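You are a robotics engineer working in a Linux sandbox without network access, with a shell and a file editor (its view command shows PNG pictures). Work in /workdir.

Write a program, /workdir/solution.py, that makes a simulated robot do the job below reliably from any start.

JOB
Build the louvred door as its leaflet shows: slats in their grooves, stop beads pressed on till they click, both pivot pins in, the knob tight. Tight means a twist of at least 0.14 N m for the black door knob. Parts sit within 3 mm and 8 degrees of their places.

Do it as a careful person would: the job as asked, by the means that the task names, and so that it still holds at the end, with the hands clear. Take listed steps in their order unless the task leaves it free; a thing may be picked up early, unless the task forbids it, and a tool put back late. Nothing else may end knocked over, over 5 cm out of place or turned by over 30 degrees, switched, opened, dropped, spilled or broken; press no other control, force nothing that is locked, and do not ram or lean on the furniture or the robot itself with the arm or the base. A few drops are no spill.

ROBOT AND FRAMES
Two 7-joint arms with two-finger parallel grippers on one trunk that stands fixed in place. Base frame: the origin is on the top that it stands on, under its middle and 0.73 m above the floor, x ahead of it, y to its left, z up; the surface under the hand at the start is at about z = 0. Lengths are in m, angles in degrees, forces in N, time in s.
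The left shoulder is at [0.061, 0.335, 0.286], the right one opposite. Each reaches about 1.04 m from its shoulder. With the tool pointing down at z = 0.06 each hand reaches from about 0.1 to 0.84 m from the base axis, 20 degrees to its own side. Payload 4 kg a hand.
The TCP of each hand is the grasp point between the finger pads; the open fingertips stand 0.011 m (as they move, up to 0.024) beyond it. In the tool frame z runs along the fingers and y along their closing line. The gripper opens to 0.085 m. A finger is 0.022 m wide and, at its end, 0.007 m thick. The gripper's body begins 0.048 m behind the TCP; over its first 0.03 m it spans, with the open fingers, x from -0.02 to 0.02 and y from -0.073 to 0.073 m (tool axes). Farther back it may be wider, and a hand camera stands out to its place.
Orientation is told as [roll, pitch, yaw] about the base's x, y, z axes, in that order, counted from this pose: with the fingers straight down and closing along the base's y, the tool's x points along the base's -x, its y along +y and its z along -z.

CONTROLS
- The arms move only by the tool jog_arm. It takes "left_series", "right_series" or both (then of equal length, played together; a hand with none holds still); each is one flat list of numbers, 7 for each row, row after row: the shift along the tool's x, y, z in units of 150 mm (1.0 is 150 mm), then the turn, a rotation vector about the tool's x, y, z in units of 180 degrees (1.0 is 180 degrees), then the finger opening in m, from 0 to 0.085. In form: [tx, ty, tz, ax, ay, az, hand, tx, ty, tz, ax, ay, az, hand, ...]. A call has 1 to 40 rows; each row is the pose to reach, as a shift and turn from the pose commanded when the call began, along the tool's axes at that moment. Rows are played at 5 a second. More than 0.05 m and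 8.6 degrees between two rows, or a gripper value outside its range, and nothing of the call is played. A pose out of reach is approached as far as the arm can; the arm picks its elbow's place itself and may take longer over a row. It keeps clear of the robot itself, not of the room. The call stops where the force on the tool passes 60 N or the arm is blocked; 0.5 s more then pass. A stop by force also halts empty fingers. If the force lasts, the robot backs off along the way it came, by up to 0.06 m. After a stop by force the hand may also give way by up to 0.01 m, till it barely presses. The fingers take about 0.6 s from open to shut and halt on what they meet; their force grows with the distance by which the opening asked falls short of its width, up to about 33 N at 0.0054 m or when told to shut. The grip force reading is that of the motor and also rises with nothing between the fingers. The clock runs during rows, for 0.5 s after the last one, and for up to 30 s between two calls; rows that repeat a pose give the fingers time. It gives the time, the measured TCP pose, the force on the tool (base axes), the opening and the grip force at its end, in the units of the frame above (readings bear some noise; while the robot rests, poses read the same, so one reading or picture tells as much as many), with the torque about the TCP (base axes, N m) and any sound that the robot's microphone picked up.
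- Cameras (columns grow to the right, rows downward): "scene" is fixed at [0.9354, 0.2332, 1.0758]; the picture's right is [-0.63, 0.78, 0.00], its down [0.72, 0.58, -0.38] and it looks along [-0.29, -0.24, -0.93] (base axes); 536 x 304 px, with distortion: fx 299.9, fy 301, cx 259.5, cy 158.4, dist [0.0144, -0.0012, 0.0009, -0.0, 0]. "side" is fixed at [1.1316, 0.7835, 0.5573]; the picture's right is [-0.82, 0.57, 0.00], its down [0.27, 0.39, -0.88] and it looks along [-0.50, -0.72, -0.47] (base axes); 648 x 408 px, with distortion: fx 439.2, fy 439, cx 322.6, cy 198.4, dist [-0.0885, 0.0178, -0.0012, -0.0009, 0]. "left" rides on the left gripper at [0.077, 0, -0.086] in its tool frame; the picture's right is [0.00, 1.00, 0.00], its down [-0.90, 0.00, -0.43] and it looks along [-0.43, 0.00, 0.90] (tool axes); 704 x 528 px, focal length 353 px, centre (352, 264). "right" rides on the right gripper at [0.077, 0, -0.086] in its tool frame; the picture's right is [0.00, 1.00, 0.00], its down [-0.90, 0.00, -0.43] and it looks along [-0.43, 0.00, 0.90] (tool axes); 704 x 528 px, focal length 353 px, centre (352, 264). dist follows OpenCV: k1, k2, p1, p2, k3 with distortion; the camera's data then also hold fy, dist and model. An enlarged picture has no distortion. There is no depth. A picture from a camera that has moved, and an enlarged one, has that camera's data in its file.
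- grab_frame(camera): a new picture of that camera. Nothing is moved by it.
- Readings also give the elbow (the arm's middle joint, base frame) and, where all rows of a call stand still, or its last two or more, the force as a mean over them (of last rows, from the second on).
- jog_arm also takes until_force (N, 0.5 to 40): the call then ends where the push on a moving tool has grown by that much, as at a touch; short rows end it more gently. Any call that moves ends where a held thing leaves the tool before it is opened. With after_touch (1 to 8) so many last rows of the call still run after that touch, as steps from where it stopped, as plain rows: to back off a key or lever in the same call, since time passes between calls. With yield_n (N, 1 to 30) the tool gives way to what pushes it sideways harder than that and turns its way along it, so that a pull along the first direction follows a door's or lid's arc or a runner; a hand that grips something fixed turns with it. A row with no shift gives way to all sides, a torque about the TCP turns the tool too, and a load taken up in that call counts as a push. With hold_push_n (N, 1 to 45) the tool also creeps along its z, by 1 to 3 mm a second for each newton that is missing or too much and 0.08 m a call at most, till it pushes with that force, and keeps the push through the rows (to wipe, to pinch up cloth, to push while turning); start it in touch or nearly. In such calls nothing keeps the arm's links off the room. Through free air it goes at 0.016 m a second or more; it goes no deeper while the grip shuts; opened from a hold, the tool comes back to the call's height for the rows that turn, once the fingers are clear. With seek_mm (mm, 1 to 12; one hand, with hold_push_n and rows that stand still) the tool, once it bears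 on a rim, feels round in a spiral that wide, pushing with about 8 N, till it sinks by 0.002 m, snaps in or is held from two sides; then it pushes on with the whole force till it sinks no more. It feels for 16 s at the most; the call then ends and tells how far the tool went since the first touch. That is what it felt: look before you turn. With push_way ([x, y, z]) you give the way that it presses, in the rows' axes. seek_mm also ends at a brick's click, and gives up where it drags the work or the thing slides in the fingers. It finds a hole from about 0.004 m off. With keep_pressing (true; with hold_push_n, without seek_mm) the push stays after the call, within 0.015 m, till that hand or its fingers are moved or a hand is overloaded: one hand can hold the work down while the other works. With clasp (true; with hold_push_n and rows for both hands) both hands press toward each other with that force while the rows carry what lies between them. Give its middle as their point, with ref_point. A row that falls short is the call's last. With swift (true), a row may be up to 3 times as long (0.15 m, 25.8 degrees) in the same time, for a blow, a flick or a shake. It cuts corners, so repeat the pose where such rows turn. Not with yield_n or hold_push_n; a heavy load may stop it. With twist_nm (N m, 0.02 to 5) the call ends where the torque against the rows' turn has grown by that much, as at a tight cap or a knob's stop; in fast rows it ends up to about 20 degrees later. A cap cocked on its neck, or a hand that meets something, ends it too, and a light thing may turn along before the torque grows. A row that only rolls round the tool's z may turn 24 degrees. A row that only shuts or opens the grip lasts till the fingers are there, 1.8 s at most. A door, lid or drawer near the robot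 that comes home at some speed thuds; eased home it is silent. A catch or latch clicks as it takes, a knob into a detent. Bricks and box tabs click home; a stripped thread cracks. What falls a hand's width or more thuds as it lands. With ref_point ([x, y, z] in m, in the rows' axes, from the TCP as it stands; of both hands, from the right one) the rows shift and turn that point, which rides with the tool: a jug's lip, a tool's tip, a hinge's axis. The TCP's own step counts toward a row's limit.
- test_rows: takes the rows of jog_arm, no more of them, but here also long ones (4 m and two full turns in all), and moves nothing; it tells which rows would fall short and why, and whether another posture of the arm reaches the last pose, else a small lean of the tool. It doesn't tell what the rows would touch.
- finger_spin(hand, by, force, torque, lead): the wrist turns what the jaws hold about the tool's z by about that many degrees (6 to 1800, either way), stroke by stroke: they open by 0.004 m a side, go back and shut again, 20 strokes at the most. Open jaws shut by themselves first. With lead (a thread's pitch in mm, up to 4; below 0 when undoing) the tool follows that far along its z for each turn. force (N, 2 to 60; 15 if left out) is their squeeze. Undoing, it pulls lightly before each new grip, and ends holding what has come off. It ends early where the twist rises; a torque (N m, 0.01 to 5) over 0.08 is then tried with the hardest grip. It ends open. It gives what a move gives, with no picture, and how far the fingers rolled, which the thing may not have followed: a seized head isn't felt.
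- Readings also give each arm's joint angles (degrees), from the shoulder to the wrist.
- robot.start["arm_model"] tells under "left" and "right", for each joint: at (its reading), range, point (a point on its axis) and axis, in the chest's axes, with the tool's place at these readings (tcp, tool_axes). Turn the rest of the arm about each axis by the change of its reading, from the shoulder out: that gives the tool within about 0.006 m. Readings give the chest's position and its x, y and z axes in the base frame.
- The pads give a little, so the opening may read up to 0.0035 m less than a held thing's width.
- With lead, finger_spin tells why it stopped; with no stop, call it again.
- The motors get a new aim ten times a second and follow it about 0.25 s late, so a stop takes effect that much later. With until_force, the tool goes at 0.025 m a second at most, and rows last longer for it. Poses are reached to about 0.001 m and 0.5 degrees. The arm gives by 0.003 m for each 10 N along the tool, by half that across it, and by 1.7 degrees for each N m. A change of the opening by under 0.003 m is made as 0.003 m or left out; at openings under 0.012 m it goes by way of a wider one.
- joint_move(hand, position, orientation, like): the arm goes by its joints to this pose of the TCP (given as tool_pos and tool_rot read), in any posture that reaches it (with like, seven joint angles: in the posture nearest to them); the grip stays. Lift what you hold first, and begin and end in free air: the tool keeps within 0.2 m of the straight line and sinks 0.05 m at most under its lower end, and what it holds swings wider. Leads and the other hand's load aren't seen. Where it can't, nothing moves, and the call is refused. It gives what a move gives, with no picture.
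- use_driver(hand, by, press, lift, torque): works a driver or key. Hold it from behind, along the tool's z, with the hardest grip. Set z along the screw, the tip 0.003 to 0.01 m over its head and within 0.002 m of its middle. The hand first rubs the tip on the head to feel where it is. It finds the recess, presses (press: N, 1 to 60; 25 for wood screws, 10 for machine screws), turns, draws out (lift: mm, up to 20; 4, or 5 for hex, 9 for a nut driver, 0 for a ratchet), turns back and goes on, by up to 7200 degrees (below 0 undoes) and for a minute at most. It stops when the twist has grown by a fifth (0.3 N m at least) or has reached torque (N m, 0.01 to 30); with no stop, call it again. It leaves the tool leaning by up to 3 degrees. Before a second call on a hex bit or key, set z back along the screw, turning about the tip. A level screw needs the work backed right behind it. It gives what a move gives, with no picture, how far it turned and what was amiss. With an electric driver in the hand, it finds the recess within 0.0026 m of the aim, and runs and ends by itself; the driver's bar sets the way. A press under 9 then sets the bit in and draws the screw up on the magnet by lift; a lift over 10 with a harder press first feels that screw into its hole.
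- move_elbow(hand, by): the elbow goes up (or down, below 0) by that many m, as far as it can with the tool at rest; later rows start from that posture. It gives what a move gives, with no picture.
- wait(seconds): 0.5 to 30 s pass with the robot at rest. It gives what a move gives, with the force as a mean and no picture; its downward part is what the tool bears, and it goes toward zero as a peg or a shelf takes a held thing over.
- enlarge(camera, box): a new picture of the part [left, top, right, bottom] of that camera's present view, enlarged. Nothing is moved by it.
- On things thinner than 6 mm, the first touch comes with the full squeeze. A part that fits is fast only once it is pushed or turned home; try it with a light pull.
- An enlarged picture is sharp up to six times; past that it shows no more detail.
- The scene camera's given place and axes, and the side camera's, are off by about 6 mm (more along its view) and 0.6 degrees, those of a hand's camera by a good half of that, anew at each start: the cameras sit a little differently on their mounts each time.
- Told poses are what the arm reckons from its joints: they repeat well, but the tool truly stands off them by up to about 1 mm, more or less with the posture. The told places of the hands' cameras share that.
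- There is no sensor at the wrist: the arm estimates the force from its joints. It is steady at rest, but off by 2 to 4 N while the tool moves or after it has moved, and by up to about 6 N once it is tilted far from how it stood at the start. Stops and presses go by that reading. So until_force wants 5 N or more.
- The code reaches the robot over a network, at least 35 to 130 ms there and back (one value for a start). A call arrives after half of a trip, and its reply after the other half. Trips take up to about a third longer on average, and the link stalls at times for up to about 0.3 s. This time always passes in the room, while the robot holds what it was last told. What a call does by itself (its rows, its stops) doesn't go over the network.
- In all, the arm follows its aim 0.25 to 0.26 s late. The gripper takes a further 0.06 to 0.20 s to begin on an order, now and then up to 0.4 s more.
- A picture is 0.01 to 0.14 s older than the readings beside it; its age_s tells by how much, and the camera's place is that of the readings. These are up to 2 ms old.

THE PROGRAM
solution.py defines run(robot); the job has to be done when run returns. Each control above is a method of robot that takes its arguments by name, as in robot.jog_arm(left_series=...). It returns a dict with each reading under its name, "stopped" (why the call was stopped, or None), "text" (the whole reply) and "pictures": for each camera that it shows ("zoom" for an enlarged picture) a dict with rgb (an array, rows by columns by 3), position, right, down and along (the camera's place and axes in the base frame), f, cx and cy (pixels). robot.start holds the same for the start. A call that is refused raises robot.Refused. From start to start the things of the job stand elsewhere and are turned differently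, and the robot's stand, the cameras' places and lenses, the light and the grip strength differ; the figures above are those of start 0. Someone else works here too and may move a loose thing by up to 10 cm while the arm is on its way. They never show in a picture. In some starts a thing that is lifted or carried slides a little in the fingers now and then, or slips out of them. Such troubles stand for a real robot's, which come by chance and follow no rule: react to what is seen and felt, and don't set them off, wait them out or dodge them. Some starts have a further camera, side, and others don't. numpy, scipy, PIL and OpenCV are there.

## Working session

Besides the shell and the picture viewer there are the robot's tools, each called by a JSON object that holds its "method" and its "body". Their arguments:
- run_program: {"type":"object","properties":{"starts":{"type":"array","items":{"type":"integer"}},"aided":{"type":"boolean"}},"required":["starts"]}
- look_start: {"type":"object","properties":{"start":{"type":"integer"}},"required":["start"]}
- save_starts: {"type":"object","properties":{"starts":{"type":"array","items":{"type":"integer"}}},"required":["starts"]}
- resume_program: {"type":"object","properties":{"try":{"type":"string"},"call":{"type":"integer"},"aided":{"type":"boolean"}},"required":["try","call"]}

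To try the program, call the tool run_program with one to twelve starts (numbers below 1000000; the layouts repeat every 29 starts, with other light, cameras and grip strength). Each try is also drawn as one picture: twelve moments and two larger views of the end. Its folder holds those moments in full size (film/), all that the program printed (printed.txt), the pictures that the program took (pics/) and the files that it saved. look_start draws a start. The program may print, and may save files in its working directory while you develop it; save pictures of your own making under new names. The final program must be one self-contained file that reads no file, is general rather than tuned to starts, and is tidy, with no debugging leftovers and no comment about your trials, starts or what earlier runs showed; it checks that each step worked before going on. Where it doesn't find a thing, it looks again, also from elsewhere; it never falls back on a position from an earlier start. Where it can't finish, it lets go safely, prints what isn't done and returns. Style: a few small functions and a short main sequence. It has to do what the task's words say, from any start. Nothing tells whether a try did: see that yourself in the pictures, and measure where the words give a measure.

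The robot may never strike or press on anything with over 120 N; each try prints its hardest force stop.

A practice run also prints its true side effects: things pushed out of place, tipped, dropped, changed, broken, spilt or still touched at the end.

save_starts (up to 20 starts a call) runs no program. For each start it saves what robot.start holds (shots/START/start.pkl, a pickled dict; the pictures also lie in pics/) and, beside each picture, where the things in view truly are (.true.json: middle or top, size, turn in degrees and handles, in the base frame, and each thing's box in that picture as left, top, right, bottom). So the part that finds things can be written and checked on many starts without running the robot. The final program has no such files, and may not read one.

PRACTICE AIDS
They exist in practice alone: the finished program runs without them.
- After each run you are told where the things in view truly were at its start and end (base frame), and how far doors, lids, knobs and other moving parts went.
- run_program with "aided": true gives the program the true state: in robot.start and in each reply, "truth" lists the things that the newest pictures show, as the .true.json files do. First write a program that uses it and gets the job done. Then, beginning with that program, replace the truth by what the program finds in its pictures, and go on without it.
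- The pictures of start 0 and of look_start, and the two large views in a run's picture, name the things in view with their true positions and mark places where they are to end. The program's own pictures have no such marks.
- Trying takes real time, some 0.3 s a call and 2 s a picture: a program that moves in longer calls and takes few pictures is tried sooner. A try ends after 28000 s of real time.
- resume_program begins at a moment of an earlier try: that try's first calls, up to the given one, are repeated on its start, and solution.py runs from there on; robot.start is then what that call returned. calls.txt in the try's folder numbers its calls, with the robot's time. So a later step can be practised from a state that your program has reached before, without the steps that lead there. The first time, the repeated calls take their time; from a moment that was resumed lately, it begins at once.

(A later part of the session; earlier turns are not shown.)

```bash
cd /workdir; ls; ls dev runs; wc -l dev/p*.py dev/hook.py dev/run_e.py
```

```text
dev
m.png
m2.png
m3.png
pics
runs
shots
solution.py
start0
dev:
base.py
dv.py
fit1.py
hook.py
mont.py
p1_core.py
p2_slats.py
p3_beads.py
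p4_knob.py
par1.pkl
pl.sh
run_a.py
run_b.py
run_c.py
run_d.py
run_e.py
run_f.py
t1.py
t2.py
t3.py
t4.py
t5.py
t6.py
t7.py
vis.py

runs:
003_start0
004_start0
005_start0
006_start0
007_start0
008_start0
009_start0
010_start0
011_start4
011_start6
011_start9
012_start17
012_start4
012_start9
013_start21
013_start4
013_start6
013_start9
014_start6
  419 dev/p1_core.py
   79 dev/p2_slats.py
  109 dev/p3_beads.py
  187 dev/p4_knob.py
   28 dev/hook.py
   44 dev/run_e.py
  866 total
```

```bash
cd /workdir; cat dev/p1_core.py
```

```text
"""Builds the louvred door: slats, stop beads, pivot pins and knob, in the leaflet's order.

Lengths are in mm and angles in degrees. A pose is a 4 x 4 matrix. A hand's pose is that of
the point between its shut fingertips. Parts are found by fitting their outlines to pictures.
"""
from itertools import product

import cv2
import numpy as np
from numpy.linalg import inv, norm
from scipy.ndimage import map_coordinates
from scipy.spatial.transform import Rotation

X, Y, Z = np.eye(3)


class Trouble(Exception):
    """A step did not work."""


# ---------------------------------------------------------------- poses

def shift(x=0.0, y=0.0, z=0.0):
    pose = np.eye(4)
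    pose[:3, 3] = x, y, z
    return pose


def turn(axis, angle=1.0):
    pose = np.eye(4)
    pose[:3, :3] = Rotation.from_rotvec(np.multiply(axis, angle), degrees=True).as_matrix()
    return pose


def nudge(six):
    """The pose of a shift and a rotation vector."""
    return shift(*six[:3]) @ turn(six[3:6])


def as_six(pose):
    return np.r_[pose[:3, 3], Rotation.from_matrix(pose[:3, :3]).as_rotvec(degrees=True)]


def apply(pose, points):
    return np.asarray(points, float) @ pose[:3, :3].T + pose[:3, 3]


def at_height(pose, z):
    return shift(z=z - pose[2, 3]) @ pose


def down(yaw):
    """Fingers straight down; at yaw 0 they close along y with the camera on the near side."""
    return turn(Z, yaw) @ turn(Y, 180)


# ---------------------------------------------------------------- shapes, as lists of convex pieces

def box(xs, ys, zs):
    return np.array(list(product(xs, ys, zs)), float)


def lathe(*rings):
    """A round piece about z, from (radius, z) pairs."""
    angles = np.linspace(0, 2 * np.pi, 24, endpoint=False)
    return np.array([(r * np.cos(a), r * np.sin(a), z) for r, z in rings for a in angles])


def gripper_shape(opening):
    pieces = []
    for s in (-1, 1):
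        pad = opening / 2
        pieces.append(np.vstack([box((-11, 11), (s * pad, s * (pad + 8)), [0]),
                                 box((-12, 12), (s * pad, s * (pad + 14)), [-38])]))
        pieces.append(np.vstack([box((-14, 14), (s * pad, s * (pad + 31)), [-38]),
                                 box((-20, 20), (s * min(pad, 8), s * 70), [-85])]))
    return pieces


# The door's axes: origin under its middle at table height, y along the stiles.
DOOR_TOP = 60
STILE_CUTS = np.linspace(-208, 208, 9)
DOOR = ([box((s * 71, s * 103), ys, (26, DOOR_TOP))
         for s in (-1, 1) for ys in zip(STILE_CUTS, STILE_CUTS[1:])]
        + [box((-71, 71), (y - 16, y + 16), (26, DOOR_TOP)) for y in (-192, 0, 192)])
BAY_Y = 96
GROOVE_TILT, GROOVE_PITCH = 38, 23.86
SLAT = [np.vstack([box((-77, 77), (-3, 3), (-14.5, 14.5)), box((-77, 77), (-1.5, 1.5), (-16, 16))])]
BEAD = [box((-12, 12), (-78, 78), (-5.5, 5.5))]
# The two pegs under a bead, in the axes of that bead when it is home.
PEGS = [lathe((2.5, -5.5), (2.5, 2), (1.6, 3.5)) + y * Y for y in (-55, 55)]
STUD = [lathe((3, DOOR_TOP), (3, 70.5), (2, 72))]
# The pin's z runs from the face of its collar to the tip of its plug.
PIN = [lathe((5, 0), (5, 22.5), (3.8, 24)), lathe((9, -4), (9, 0)), lathe((5, -4), (5, -21), (4, -22))]
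# The knob's z runs from the face of its stem to its crown.
KNOB = [lathe((9, 0), (9, 14)), lathe((9, 14), (16, 18.5), (16, 28), (12, 32))]


# ---------------------------------------------------------------- pictures

def camera_pose(picture):
    axes = np.array([picture[k] for k in ("right", "down", "along")], float).T
    pose = shift(*np.multiply(picture["position"], 1000))
    pose[:3, :3] = Rotation.from_matrix(axes).as_matrix()
    return pose


class View:
    """A picture with its camera's pose. `blockers` are pieces that hide whatever lies behind them."""

    def __init__(self, picture, pose=None, blockers=()):
        self.rgb = cv2.GaussianBlur(np.asarray(picture["rgb"], np.float32), (0, 0), 0.7)
        self.pose = camera_pose(picture) if pose is None else pose
        self.focal = np.array([picture["f"], picture.get("fy", picture["f"])])
        self.centre = np.array([picture["cx"], picture["cy"]]) - 0.5
        self.dist = np.array(picture.get("dist", np.zeros(5)), float)
        self.size = np.array(self.rgb.shape[1::-1])
        self.blockers = list(blockers)

    def project(self, points):
        """Pixels of points; NaN for those behind the camera."""
        q = apply(inv(self.pose), points)
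        xy = q[..., :2] / np.where(q[..., 2:] > 5, q[..., 2:], np.nan)
        k1, k2, _, _, k3 = self.dist
        r2 = np.minimum((xy ** 2).sum(-1, keepdims=True), 2.0)
        return xy * (1 + r2 * (k1 + r2 * (k2 + r2 * k3))) * self.focal + self.centre

    def colours(self, pixels):
        at = np.nan_to_num(np.moveaxis(pixels[..., ::-1], -1, 0), nan=-1.0)
        return np.stack([map_coordinates(self.rgb[..., c], at, order=1) for c in range(3)], -1)

    def shows(self, pixels, hidden_by=(), margin=2.0):
        """Which pixels lie in the picture, clear of the fingers and of further pieces."""
        clear = ((pixels > margin) & (pixels < self.size - 1 - margin)).all(-1)
        for piece in self.blockers + list(hidden_by):
            clear &= ~within(self.project(piece), pixels, margin)
        return clear


def hull(pixels):
    """Indices of the hull's corners, with each side's unit outward normal."""
    order = cv2.convexHull(pixels.astype(np.float32), returnPoints=False)[:, 0]
    sides = pixels[np.roll(order, -1)] - pixels[order]
    return order, sides[:, ::-1] * (1, -1) / (norm(sides, axis=1, keepdims=True) + 1e-9)


def within(corners, pixels, margin=0.0):
    corners = corners[np.isfinite(corners[:, 0])]
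    if len(corners) < 3:
        return np.zeros(pixels.shape[:-1], bool)
    order, normals = hull(corners)
    return (pixels @ normals.T - (corners[order] * normals).sum(1) < margin).all(-1)


def outline(view, shape, pose, spacing, hidden_by=()):
    """Points of a shape on its visible outline, and the outward normals in the picture."""
    corners = [view.project(apply(pose, piece)) for piece in shape]
    points, normals = [np.zeros((0, 3))], [np.zeros((0, 2))]
    for piece, pixels in zip(shape, corners):
        if np.isfinite(pixels).all():
            order, outward = hull(pixels)
            for a, b, normal in zip(order, np.roll(order, -1), outward):
                count = int(np.clip(np.ceil(norm(pixels[b] - pixels[a]) / spacing), 1, 120))
                points.append(piece[a] + np.outer((np.arange(count) + 0.5) / count, piece[b] - piece[a]))
                normals.append(np.tile(normal, (count, 1)))
    points, normals = np.vstack(points), np.vstack(normals)
    pixels = view.project(apply(pose, points))
    keep = view.shows(pixels, hidden_by, 3.0)
    for others in corners:
        keep &= ~within(others, pixels + 2 * normals)
    return points[keep], normals[keep]


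def whiteness(rgb):
    return rgb[..., 2]


def greenness(rgb):
    return 3 * (rgb[..., 1] - rgb[..., 0])


def woodiness(rgb):
    return 2 * (rgb[..., 0] - rgb[..., 2])


def darkness(rgb):
    return -rgb[..., 0]


def edge_offsets(view, pixels, normals, reach, tint):
    """How far along each normal the tint falls most steeply (any change of colour if tint is None)."""
    steps = np.arange(-reach - 1, reach + 1.01, 0.5)
    line = pixels[:, None] + steps[:, None] * normals[:, None]
    aside = normals[:, None, ::-1] * (1, -1)
    rgb = sum(view.colours(line + k * aside) for k in (-1, 0, 1)) / 3
    fall = tint(rgb[:, :-2]) - tint(rgb[:, 2:]) if tint else np.abs(rgb[:, :-2] - rgb[:, 2:]).max(-1)
    steps = steps[1:-1]
    middle = fall[:, 1:-1]
    peaks = (middle >= fall[:, :-2]) & (middle > fall[:, 2:]) & (middle > 3.5)
    score = peaks * np.sqrt(np.abs(middle)) * np.exp(-0.5 * (steps[1:-1] / reach) ** 2)
    best, rows = score.argmax(1) + 1, np.arange(len(pixels))
    a, b, c = (fall[rows, best + k] for k in (-1, 0, 1))
    offsets = steps[best] + 0.25 * (a - c) / np.minimum(a - 2 * b + c, -1e-6)
    return np.where(score.max(1) > 0, offsets, np.nan)


def fit(views, shape, place, spread, reaches, tint, spacing=8, hidden_by=()):
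    """Finds the numbers for which the shape at place(numbers) fits the edges in the views.

    `spread` is how large each number may be, `reaches` the search widths in pixels, round by
    round. Returns the numbers and the share of the outline that lies on an edge.
    """
    spread = np.array(spread, float)
    numbers = np.zeros(len(spread))
    for reach in reaches:
        pose, seen, total = place(numbers), [], 0
        for view in views:
            points, normals = outline(view, shape, pose, spacing, hidden_by)
            pixels = view.project(apply(pose, points))
            offsets = edge_offsets(view, pixels, normals, reach, tint) if len(points) else np.zeros(0)
            found = np.isfinite(offsets)
            seen.append((view, points[found], normals[found], ((pixels * normals).sum(1) + offsets)[found]))
            total += len(points)

        def gaps(scaled):
            pose = place(scaled * spread)
            return np.nan_to_num(np.concatenate([(view.project(apply(pose, points)) * normals).sum(1) - goal
                                                 for view, points, normals, goal in seen]))

        scaled = numbers / spread
        slopes = np.column_stack([gaps(scaled + step) - gaps(scaled - step)
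                                  for step in 0.01 * np.eye(len(spread))]) / 0.02
        gap, change, noise = gaps(scaled), np.zeros(len(spread)), max(0.4, reach / 4)
        for _ in range(15):
            weighted = slopes.T / (noise ** 2 + (gap + slopes @ change) ** 2)
            change = -np.linalg.solve(weighted @ slopes + np.eye(len(spread)), weighted @ gap + scaled)
        numbers = (scaled + change) * spread
    return numbers, (np.abs(gaps(scaled + change)) < max(1.0, reaches[-1] / 2.5)).sum() / max(total, 12)


def locate(views, shape, guess, spread, reaches, tint, **options):
    """The pose of a shape near a guess (`spread`: six numbers in its own axes), and the fit's share."""
    numbers, share = fit(views, shape, lambda six: guess @ nudge(six), spread, reaches, tint, **options)
    return guess @ nudge(numbers), share


def plan_view(view, origin, z, xs, ys):
    """The picture laid out on a level plane; rows run along x. Also tells what is in view."""
    pixels = view.project(apply(origin, box(xs, ys, [z]))).reshape(len(xs), len(ys), 2)
    return view.colours(pixels), view.shows(pixels)


# ---------------------------------------------------------------- hands

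FINGERTIP = shift(z=24.3)
WRIST, ARM_REACH = 333.8, 715
OPEN = 85
POSTURE = [-30, 25, -25, 85, 10, 75, 5]


class Hand:
    """One arm with its gripper and camera. `sign` is 1 on the left and -1 on the right."""

    def __init__(self, robot, side):
        self.robot, self.side, self.sign = robot, side, 1 if side == "left" else -1
        chest = np.array(robot.start["chest axes"]).T
        joint = robot.start["arm_model"][side]["point"][1]
        self.shoulder = 1000 * (robot.start["chest position"] + chest @ joint)
        self.grip, self.heard = OPEN, ""
        self.read(robot.start)
        self.lens = inv(self.pose) @ camera_pose(robot.start["pictures"][side])

    def read(self, reply):
        self.reply = reply
        told = shift(*np.multiply(reply[self.side + "_tool_pos"], 1000))
        roll, pitch, yaw = reply[self.side + "_tool_rot"]
        self.pose = told @ turn(Z, yaw) @ turn(Y, pitch) @ turn(X, roll) @ down(0) @ FINGERTIP
        self.opening = 1000 * reply[self.side + "_width"]
        self.force = np.array(reply[self.side + "_force"])
        self.heard += " ".join(line for line in reply.get("text", "").splitlines() if line.startswith("heard"))
        return reply

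    def reaches(self, pose):
        return norm(apply(pose, -WRIST * Z) - self.shoulder) < ARM_REACH

    def move(self, *way, step=45, **options):
        """Goes through poses. A number in the way sets the opening, None waits for a row."""
        rows, last = [], self.pose @ inv(FINGERTIP)
        base = last
        for goal in way:
            if np.ndim(goal) == 0:
                self.grip = self.grip if goal is None else goal
                rows.append((last, self.grip))
                continue
            six = as_six(inv(last) @ goal @ inv(FINGERTIP))
            count = max(1, int(np.ceil(max(norm(six[:3]) / step, norm(six[3:]) / 8))))
            rows += [(last @ nudge(six * (i + 1) / count), self.grip) for i in range(count)]
            last = rows[-1][0]
        for first in range(0, len(rows), 40):
            series = [np.r_[as_six(inv(base) @ pose) / np.repeat([150, 180], 3), grip / 1000]
                      for pose, grip in rows[first:first + 40]]
            base = rows[first:first + 40][-1][0]
            reply = self.robot.jog_arm(**{self.side + "_series": np.ravel(series).tolist()}, **options)
            if self.read(reply)["stopped"]:
                break
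        return self.reply

    def go(self, *way, **options):
        """A move through free air, which has to arrive."""
        goal = [pose for pose in way if np.ndim(pose)][-1]
        for _ in range(3):
            if self.move(*way, None, **options)["stopped"]:
                raise Trouble(f"the {self.side} hand was stopped: {self.reply['stopped']}")
            miss = as_six(inv(goal) @ self.pose)
            if norm(miss[:3]) < 2.5 and norm(miss[3:]) < 1.2:
                return
            way = [goal]
        raise Trouble(f"the {self.side} hand fell short of its goal")

    def press(self, way, force, rows=10, **options):
        """Creeps along a direction until it pushes with this force."""
        way = self.pose[:3, :3].T @ way
        return self.move(*[None] * rows, hold_push_n=force, push_way=way.tolist(), **options)

    def unwind(self, pose):
        """Goes to a pose with the hand turned outward and the elbow up, well inside the joints' ranges."""
        tcp = pose @ inv(FINGERTIP)
        angles = Rotation.from_matrix((pose @ inv(down(0)))[:3, :3]).as_euler("xyz", degrees=True)
        self.read(self.robot.joint_move(hand=self.side, position=(tcp[:3, 3] / 1000).tolist(),
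                                        orientation=angles.tolist(), like=POSTURE))

    def risen(self, z):
        return at_height(self.pose, max(self.pose[2, 3], z))

    def look(self):
        picture = self.robot.grab_frame(camera=self.side)["pictures"][self.side]
        return View(picture, self.pose @ self.lens, [apply(self.pose, piece) for piece in gripper_shape(self.opening)])


# ---------------------------------------------------------------- finding the door

def spot_door(view):
    """The best match of the white frame in a picture of the table: (score, pose)."""
    xs, ys = np.arange(250, 950, 4.0), np.arange(-560, 560, 4.0)
    x, y = np.abs(np.meshgrid(np.arange(-124, 125, 4), np.arange(-228, 229, 4), indexing="ij"))
    frame = np.float32((x < 103) & (y < 208) & ((x > 71) | (y > 176) | (y < 16)))
    matches = []
    for yaw in range(-30, 31, 3):
        rgb, seen = plan_view(view, turn(Z, yaw), DOOR_TOP, xs, ys)
        scores = cv2.matchTemplate(whiteness(rgb), frame, cv2.TM_CCOEFF_NORMED)
        scores *= cv2.matchTemplate(np.float32(seen), frame / frame.sum(), cv2.TM_CCORR) > 0.7
        i, j = np.unravel_index(scores.argmax(), scores.shape)
        matches.append((scores[i, j], turn(Z, yaw) @ shift(xs[i] + 124, ys[j] + 228)))
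    return max(matches, key=lambda match: match[0])


def find_door(robot, hands):
    """Roughly where the door lies: by the scene camera or else by a hand's camera from above."""
    for hand in hands:
        hand.unwind(shift(480, hand.sign * 450, 330) @ down(180))
    score, door = spot_door(View(robot.grab_frame(camera="scene")["pictures"]["scene"]))
    for hand in hands:
        if score < 0.55:
            aside = hand.pose
            hand.go(shift(480, hand.sign * 60, 380) @ turn(Y, -25) @ down(180))
            score, door = spot_door(hand.look())
            hand.go(aside)
    if score < 0.55:
        raise Trouble("the door frame is not to be seen")
    return door


def leaning(hand, pose, headroom=45):
    """The pose, leant back about the door's length by as much as the arm's reach needs."""
    for lean in range(0, 45, 2):
        leant = shift(*pose[:3, 3]) @ turn(hand.door[:3, 1], -lean) @ shift(*-pose[:3, 3]) @ pose
        if hand.reaches(shift(z=headroom) @ leant):
            return leant
    raise Trouble(f"a place is out of the {hand.side} arm's reach")


def calibrate(hand, door):
    """Views the bare frame from several sides to learn where it lies and how the camera sits."""
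    s, views, hand.door = hand.sign, [], door
    for pose in (shift(20, s * 220, 170) @ down(180),
                 shift(0, s * 150, 170) @ down(s * 90),
                 shift(0, s * 20, 130) @ turn(Y, -30) @ down(180),
                 shift(0, s * 40, 170) @ down(s * 270),
                 shift(0, s * 110, 130) @ turn(X, -s * 35) @ down(180)):
        pose = leaning(hand, door @ pose, 0)
        hand.go(at_height(pose, 190), pose, None)
        views.append(hand.look())
    save('calib_' + hand.side, {str(i): v for i, v in enumerate(views)} | dict(door=door))
    door, _ = locate(views, DOOR, door, (20, 20, 5, 0.01, 0.01, 4), (30, 20, 12), whiteness, spacing=20)
    told = [view.pose for view in views]

    def place(numbers):
        for view, pose in zip(views, told):
            view.pose = pose @ nudge(numbers[3:])
        return at_height(door, 0) @ shift(*numbers[:2]) @ turn(Z, numbers[2])

    numbers, share = fit(views, DOOR, place, (5, 5, 1, 4, 4, 8, 0.5, 0.5, 0.5), (20, 12, 6, 3, 2), whiteness, spacing=12)
    if share < 0.5:
        raise Trouble(f"the {hand.side} camera does not see the frame clearly")
    hand.lens, hand.door = hand.lens @ nudge(numbers[3:]), place(numbers)
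    log(hand.side, 'mount', numbers[3:], 'door', as_six(hand.door), share)


def sight_door(hand, view, held=()):
    """The door's pose by a picture close to the work, where the arm's errors are the same."""
    hidden_by = [apply(hand.door, piece) for piece in hand.fitted] + list(held)
    door, share = locate([view], DOOR, hand.door, (1.5, 1.5, 0.4, 0.02, 0.02, 0.1), (6, 3, 2), whiteness,
                         hidden_by=hidden_by)
    log('door', as_six(inv(hand.door) @ door), share)
    return door if share > 0.4 else hand.door


def park(hand):
    hand.go(hand.risen(130), OPEN, hand.door @ shift(-40, hand.sign * 420, 220) @ down(180))
```

```bash
cd /workdir; cat dev/p2_slats.py dev/p3_beads.py
```

```text
# ---------------------------------------------------------------- slats

def rack_slot(sign, k):
    return shift(-30, sign * (256 + 30 * k), 28)


def groove(sign, k):
    """The pose of a slat that is home, in the door's axes."""
    return shift(0, sign * BAY_Y + (k - 2.5) * GROOVE_PITCH, 43.3) @ turn(X, -GROOVE_TILT)


def slat_grip(hand, home):
    """The hand in the slat's axes: clear of the stud, both ends in view, leaning as far as reach needs."""
    for lean in range(21, 45, 3):
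        grip = shift(-7 - lean / 2, 0, 6 + lean / 8) @ turn(Y, -lean) @ down(180)
        if hand.reaches(shift(z=22) @ hand.door @ home @ shift(z=46) @ grip):
            return grip
    raise Trouble("a groove is out of reach")


def slat_ends(view, slat):
    """How far each end of the slat's top edge is seen beyond its place, along the slat."""
    xs, offsets = np.arange(-20, 20, 0.25), []
    for end in (-1, 1):
        pixels = view.project(apply(slat, box(end * (77 + xs), (-0.8, 0, 0.8), [16]))).reshape(-1, 3, 2)
        rgb = view.colours(pixels).mean(1)
        steps = np.abs(rgb[4:] - rgb[:-4]).mean(1)
        first = np.argmax(np.r_[steps[:-5] > 5, True])
        offsets.append(end * xs[2 + first + steps[first:first + 6].argmax()])
    return np.array(offsets)


def fit_slat(hand, k):
    home = groove(hand.sign, k)
    grip = slat_grip(hand, home)
    slat = hand.door @ rack_slot(hand.sign, k)
    hand.go(hand.risen(105), 20, slat @ shift(z=72) @ grip, slat @ shift(z=35) @ grip)
    view = hand.look()
    found, share = locate([view], SLAT, slat, (3, 1, 0.3, 1, 0.05, 0.5), (12, 6, 2), whiteness, spacing=4)
    log('rack', k, as_six(inv(slat) @ found), share, slat_ends(view, found))
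    save(f'rack_{hand.side}{k}', dict(view=view, slat=slat, door=hand.door))
    if share < 0.6:
        raise Trouble("slat not in rack")
    slat = found
    hand.go(slat @ grip, step=12)
    hand.move(0)
    held = inv(hand.pose) @ slat
    view = hand.look()
    log('grip', hand.opening, as_six(inv(grip) @ inv(held)), slat_ends(view, slat))
    save(f'grip_{hand.side}{k}', dict(view=view, pose=hand.pose, held=held))
    ready = hand.door @ home @ shift(1, 0, 46) @ turn(Y, -3) @ inv(held)
    hand.go(slat @ shift(z=72) @ grip, shift(z=22) @ ready, ready)
    view = hand.look()
    door = sight_door(hand, view, [apply(hand.pose @ held, SLAT[0])])
    log('ready', hand.opening, slat_ends(view, hand.pose @ held))
    save(f'ready_{hand.side}{k}', dict(view=view, pose=hand.pose, held=held, door=hand.door, k=k))
    if hand.opening < 3:
        raise Trouble("slat lost")
    lowest = min(apply(inv(held), [(-11, 0, 0), (11, 0, 0)])[:, 2])
    last = (31.6 if k == 5 else 27.6) - lowest
    way = [door @ home @ shift(dx, 0, lift) @ turn(Y, -tilt) @ inv(held)
           for dx, lift, tilt in ((1, 37.5, 3), (-2, 36.5, 3), (-2, 31.5, 1.5), (0, last, 0))]
    hand.move(way[0], None, way[1], None, way[2], way[3], None, step=3, until_force=25)
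    view = hand.look()
    log('in', as_six(inv(way[3]) @ hand.pose), hand.force, slat_ends(view, hand.pose @ held), hand.reply[hand.side + '_joint angles'], hand.reply[hand.side + '_elbow'][2])
    save(f'in_{hand.side}{k}', dict(view=view, pose=hand.pose, held=held, door=hand.door, k=k))
    hand.move(11, None, None)
    hand.go(door @ home @ shift(z=50) @ grip, door @ home @ turn(X, 22) @ shift(z=70) @ grip)
    view = hand.look()
    home = home @ turn(X, -1.4)
    found, share = locate([view], SLAT, door @ home, (0.3, 0.3, 3, 0.3, 2, 0.1), (8, 4, 2), whiteness, spacing=4,
                          hidden_by=[apply(door, piece) for piece in hand.fitted])
    log('home', as_six(inv(door @ home) @ found), share)
    save(f'out_{hand.side}{k}', dict(view=view, pose=hand.pose, door=door, k=k))
    if share < 0.4:
        raise Trouble("slat not home")
    hand.fitted.append(apply(home, SLAT[0]))


# ---------------------------------------------------------------- stop beads

def fit_bead(hand, y, x):
    s = hand.sign
    bead = hand.door @ shift(180, s * y, 24.5)
    grip = leaning(hand, bead @ shift(z=-3.5) @ down(s * 90), 60)
    held = inv(grip) @ bead
    home = hand.door @ shift(x, s * BAY_Y, 65.5)
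    hand.go(hand.risen(110), 50, home @ shift(z=40) @ inv(held), home @ shift(z=25) @ inv(held))
    view = hand.look()
    found, share = locate([view], PEGS, home, (2, 2, 0.4, 0.02, 0.02, 0.3), (8, 4, 2), woodiness, spacing=2)
    log('pegs', as_six(inv(home) @ found), share)
    save(f'pegs_{hand.side}{y}', dict(view=view, pose=hand.pose, home=home))
    home = found
    hand.go(hand.risen(105), shift(z=60) @ grip)
    view = hand.look()
    found, share = locate([view], BEAD, bead, (3, 3, 0.3, 0.05, 0.05, 1), (10, 5, 2), greenness, spacing=5)
    log('bead', as_six(inv(bead) @ found), share, as_six(held))
    if share < 0.6:
        raise Trouble("bead not on rack")
    grip = found @ inv(held)
    hand.go(38, shift(z=20) @ grip, grip, step=20)
    hand.move(0)
    held = inv(hand.pose) @ found
    log('grip', hand.opening)
    hand.go(shift(z=65) @ grip, home @ shift(z=25) @ inv(held), home @ shift(z=16) @ inv(held))
    view = hand.look()
    found, share = locate([view], BEAD, hand.pose @ held, (2, 3, 3, 4, 6, 0.5), (16, 8, 4, 2), greenness, spacing=5)
    log('held', as_six(inv(hand.pose @ held) @ found), share, hand.opening)
    save(f'bead_{hand.side}{y}', dict(view=view, pose=hand.pose, held=held, door=hand.door))
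    if hand.opening < 15:
        raise Trouble("bead lost")
    held = inv(hand.pose) @ found
    hand.go(home @ shift(z=11) @ inv(held), step=3)
    log('above', as_six(inv(home) @ hand.pose @ held), hand.force)
    hand.heard = ""
    hand.press(-Z, 7, 8)
    log('light', as_six(inv(home) @ hand.pose @ held), hand.force, hand.heard)
    if (inv(home) @ hand.pose @ held)[2, 3] > 4.5:
        hand.press(-Z, 25, 3, seek_mm=3)
    elif "snap" not in hand.heard:
        hand.press(-Z, 28)
    log('pressed', as_six(inv(home) @ hand.pose @ held), hand.force, hand.heard)
    hand.move(36, None)
    hand.go(shift(z=30) @ hand.pose)
    view = hand.look()
    found, share = locate([view], BEAD, home, (1, 1, 3, 3, 3, 0.5), (12, 6, 2), greenness, spacing=5)
    log('lies', as_six(inv(home) @ found), share)
    save(f'lies_{hand.side}{y}', dict(view=view, pose=hand.pose, home=home))
    if "snap" not in hand.heard:
        press = leaning(hand, home @ shift(z=5.5) @ down(s * 90))
        hand.go(0, None, None, shift(z=12) @ press)
        hand.press(-Z, 45, 15)
        log('press', as_six(inv(press) @ hand.pose), hand.force, hand.heard)
        hand.go(50, shift(z=30) @ press)
        found, share = locate([hand.look()], BEAD, home, (1, 1, 3, 3, 3, 0.5), (12, 6, 2), greenness, spacing=5)
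        log('lies', as_six(inv(home) @ found), share)
    hand.fitted.append(apply(shift(x, s * BAY_Y, 65.5), BEAD[0]))


# ---------------------------------------------------------------- pivot pins

def fit_pin(hand):
    s = hand.sign
    pin = hand.door @ shift(106, s * 335, 28.5) @ turn(X, s * 90)
    upright = turn(X, -s * 90)
    grip = upright @ shift(0, s * 3.5, -6) @ down(s * 90)
    hand.go(hand.risen(110), 36, at_height(pin @ grip, 110), shift(z=35) @ pin @ grip)
    view = hand.look()
    found, share = locate([view], PIN[:2], pin, (2, 0.5, 3, 0.3, 2, 0.01), (10, 5, 2), whiteness, spacing=3)
    log('pin', as_six(inv(pin) @ found), share)
    save(f'pin0_{hand.side}', dict(view=view, pose=hand.pose, pin=pin, door=hand.door))
    if share < 0.6:
        raise Trouble("pin not in cradle")
    pin = found
    hand.go(pin @ grip, step=12)
    hand.move(0)
    held = inv(hand.pose) @ pin
    log('grip', hand.opening)
    hole = shift(90.5, s * 208, 43) @ turn(X, s * 90)
    hand.go(shift(z=20) @ pin @ grip, hand.door @ hole @ shift(z=-40) @ inv(held))
    view = hand.look()
    home = sight_door(hand, view) @ hole
    found, share = locate([view], PIN[:1], hand.pose @ held, (0.5, 3, 3, 5, 3, 0.01), (10, 5, 2), whiteness, spacing=3)
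    log('held', as_six(inv(hand.pose @ held) @ found), share, hand.opening)
    save(f'pin1_{hand.side}', dict(view=view, pose=hand.pose, held=held, door=hand.door))
    if hand.opening < 8:
        raise Trouble("pin lost")
    hand.go(home @ shift(z=-27) @ inv(held), step=5)
    hand.move(home @ shift(z=-10) @ inv(held), step=2, until_force=15)
    log('in', as_six(inv(home) @ hand.pose @ held), hand.force)
    hand.move(30, None)
    hand.go(shift(z=25) @ hand.pose)
    view = hand.look()
    save(f'pin2_{hand.side}', dict(view=view, pose=hand.pose, home=home))
    push = home @ upright @ shift(0, s * 33, -7) @ down(s * 90)
    start = shift(*home[:3, 2] * -22) @ push
    hand.go(shift(z=25) @ start, 0, None, None, start)
    hand.press(home[:3, 2], 35, 20)
    log('pushed', as_six(inv(home) @ hand.pose), hand.force)
    hand.move(start)
    hand.go(shift(z=30) @ start, 60, shift(z=30) @ home @ upright @ shift(0, s * 60, 0) @ down(s * 90))
    view = hand.look()
    home = sight_door(hand, view) @ hole
    found, share = locate([view], PIN[1:], home, (0.5, 0.5, 4, 0.5, 0.5, 0.01), (10, 5, 2), None, spacing=3)
    log('home', as_six(inv(home) @ found), share)
    save(f'pin3_{hand.side}', dict(view=view, pose=hand.pose, home=home))
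```

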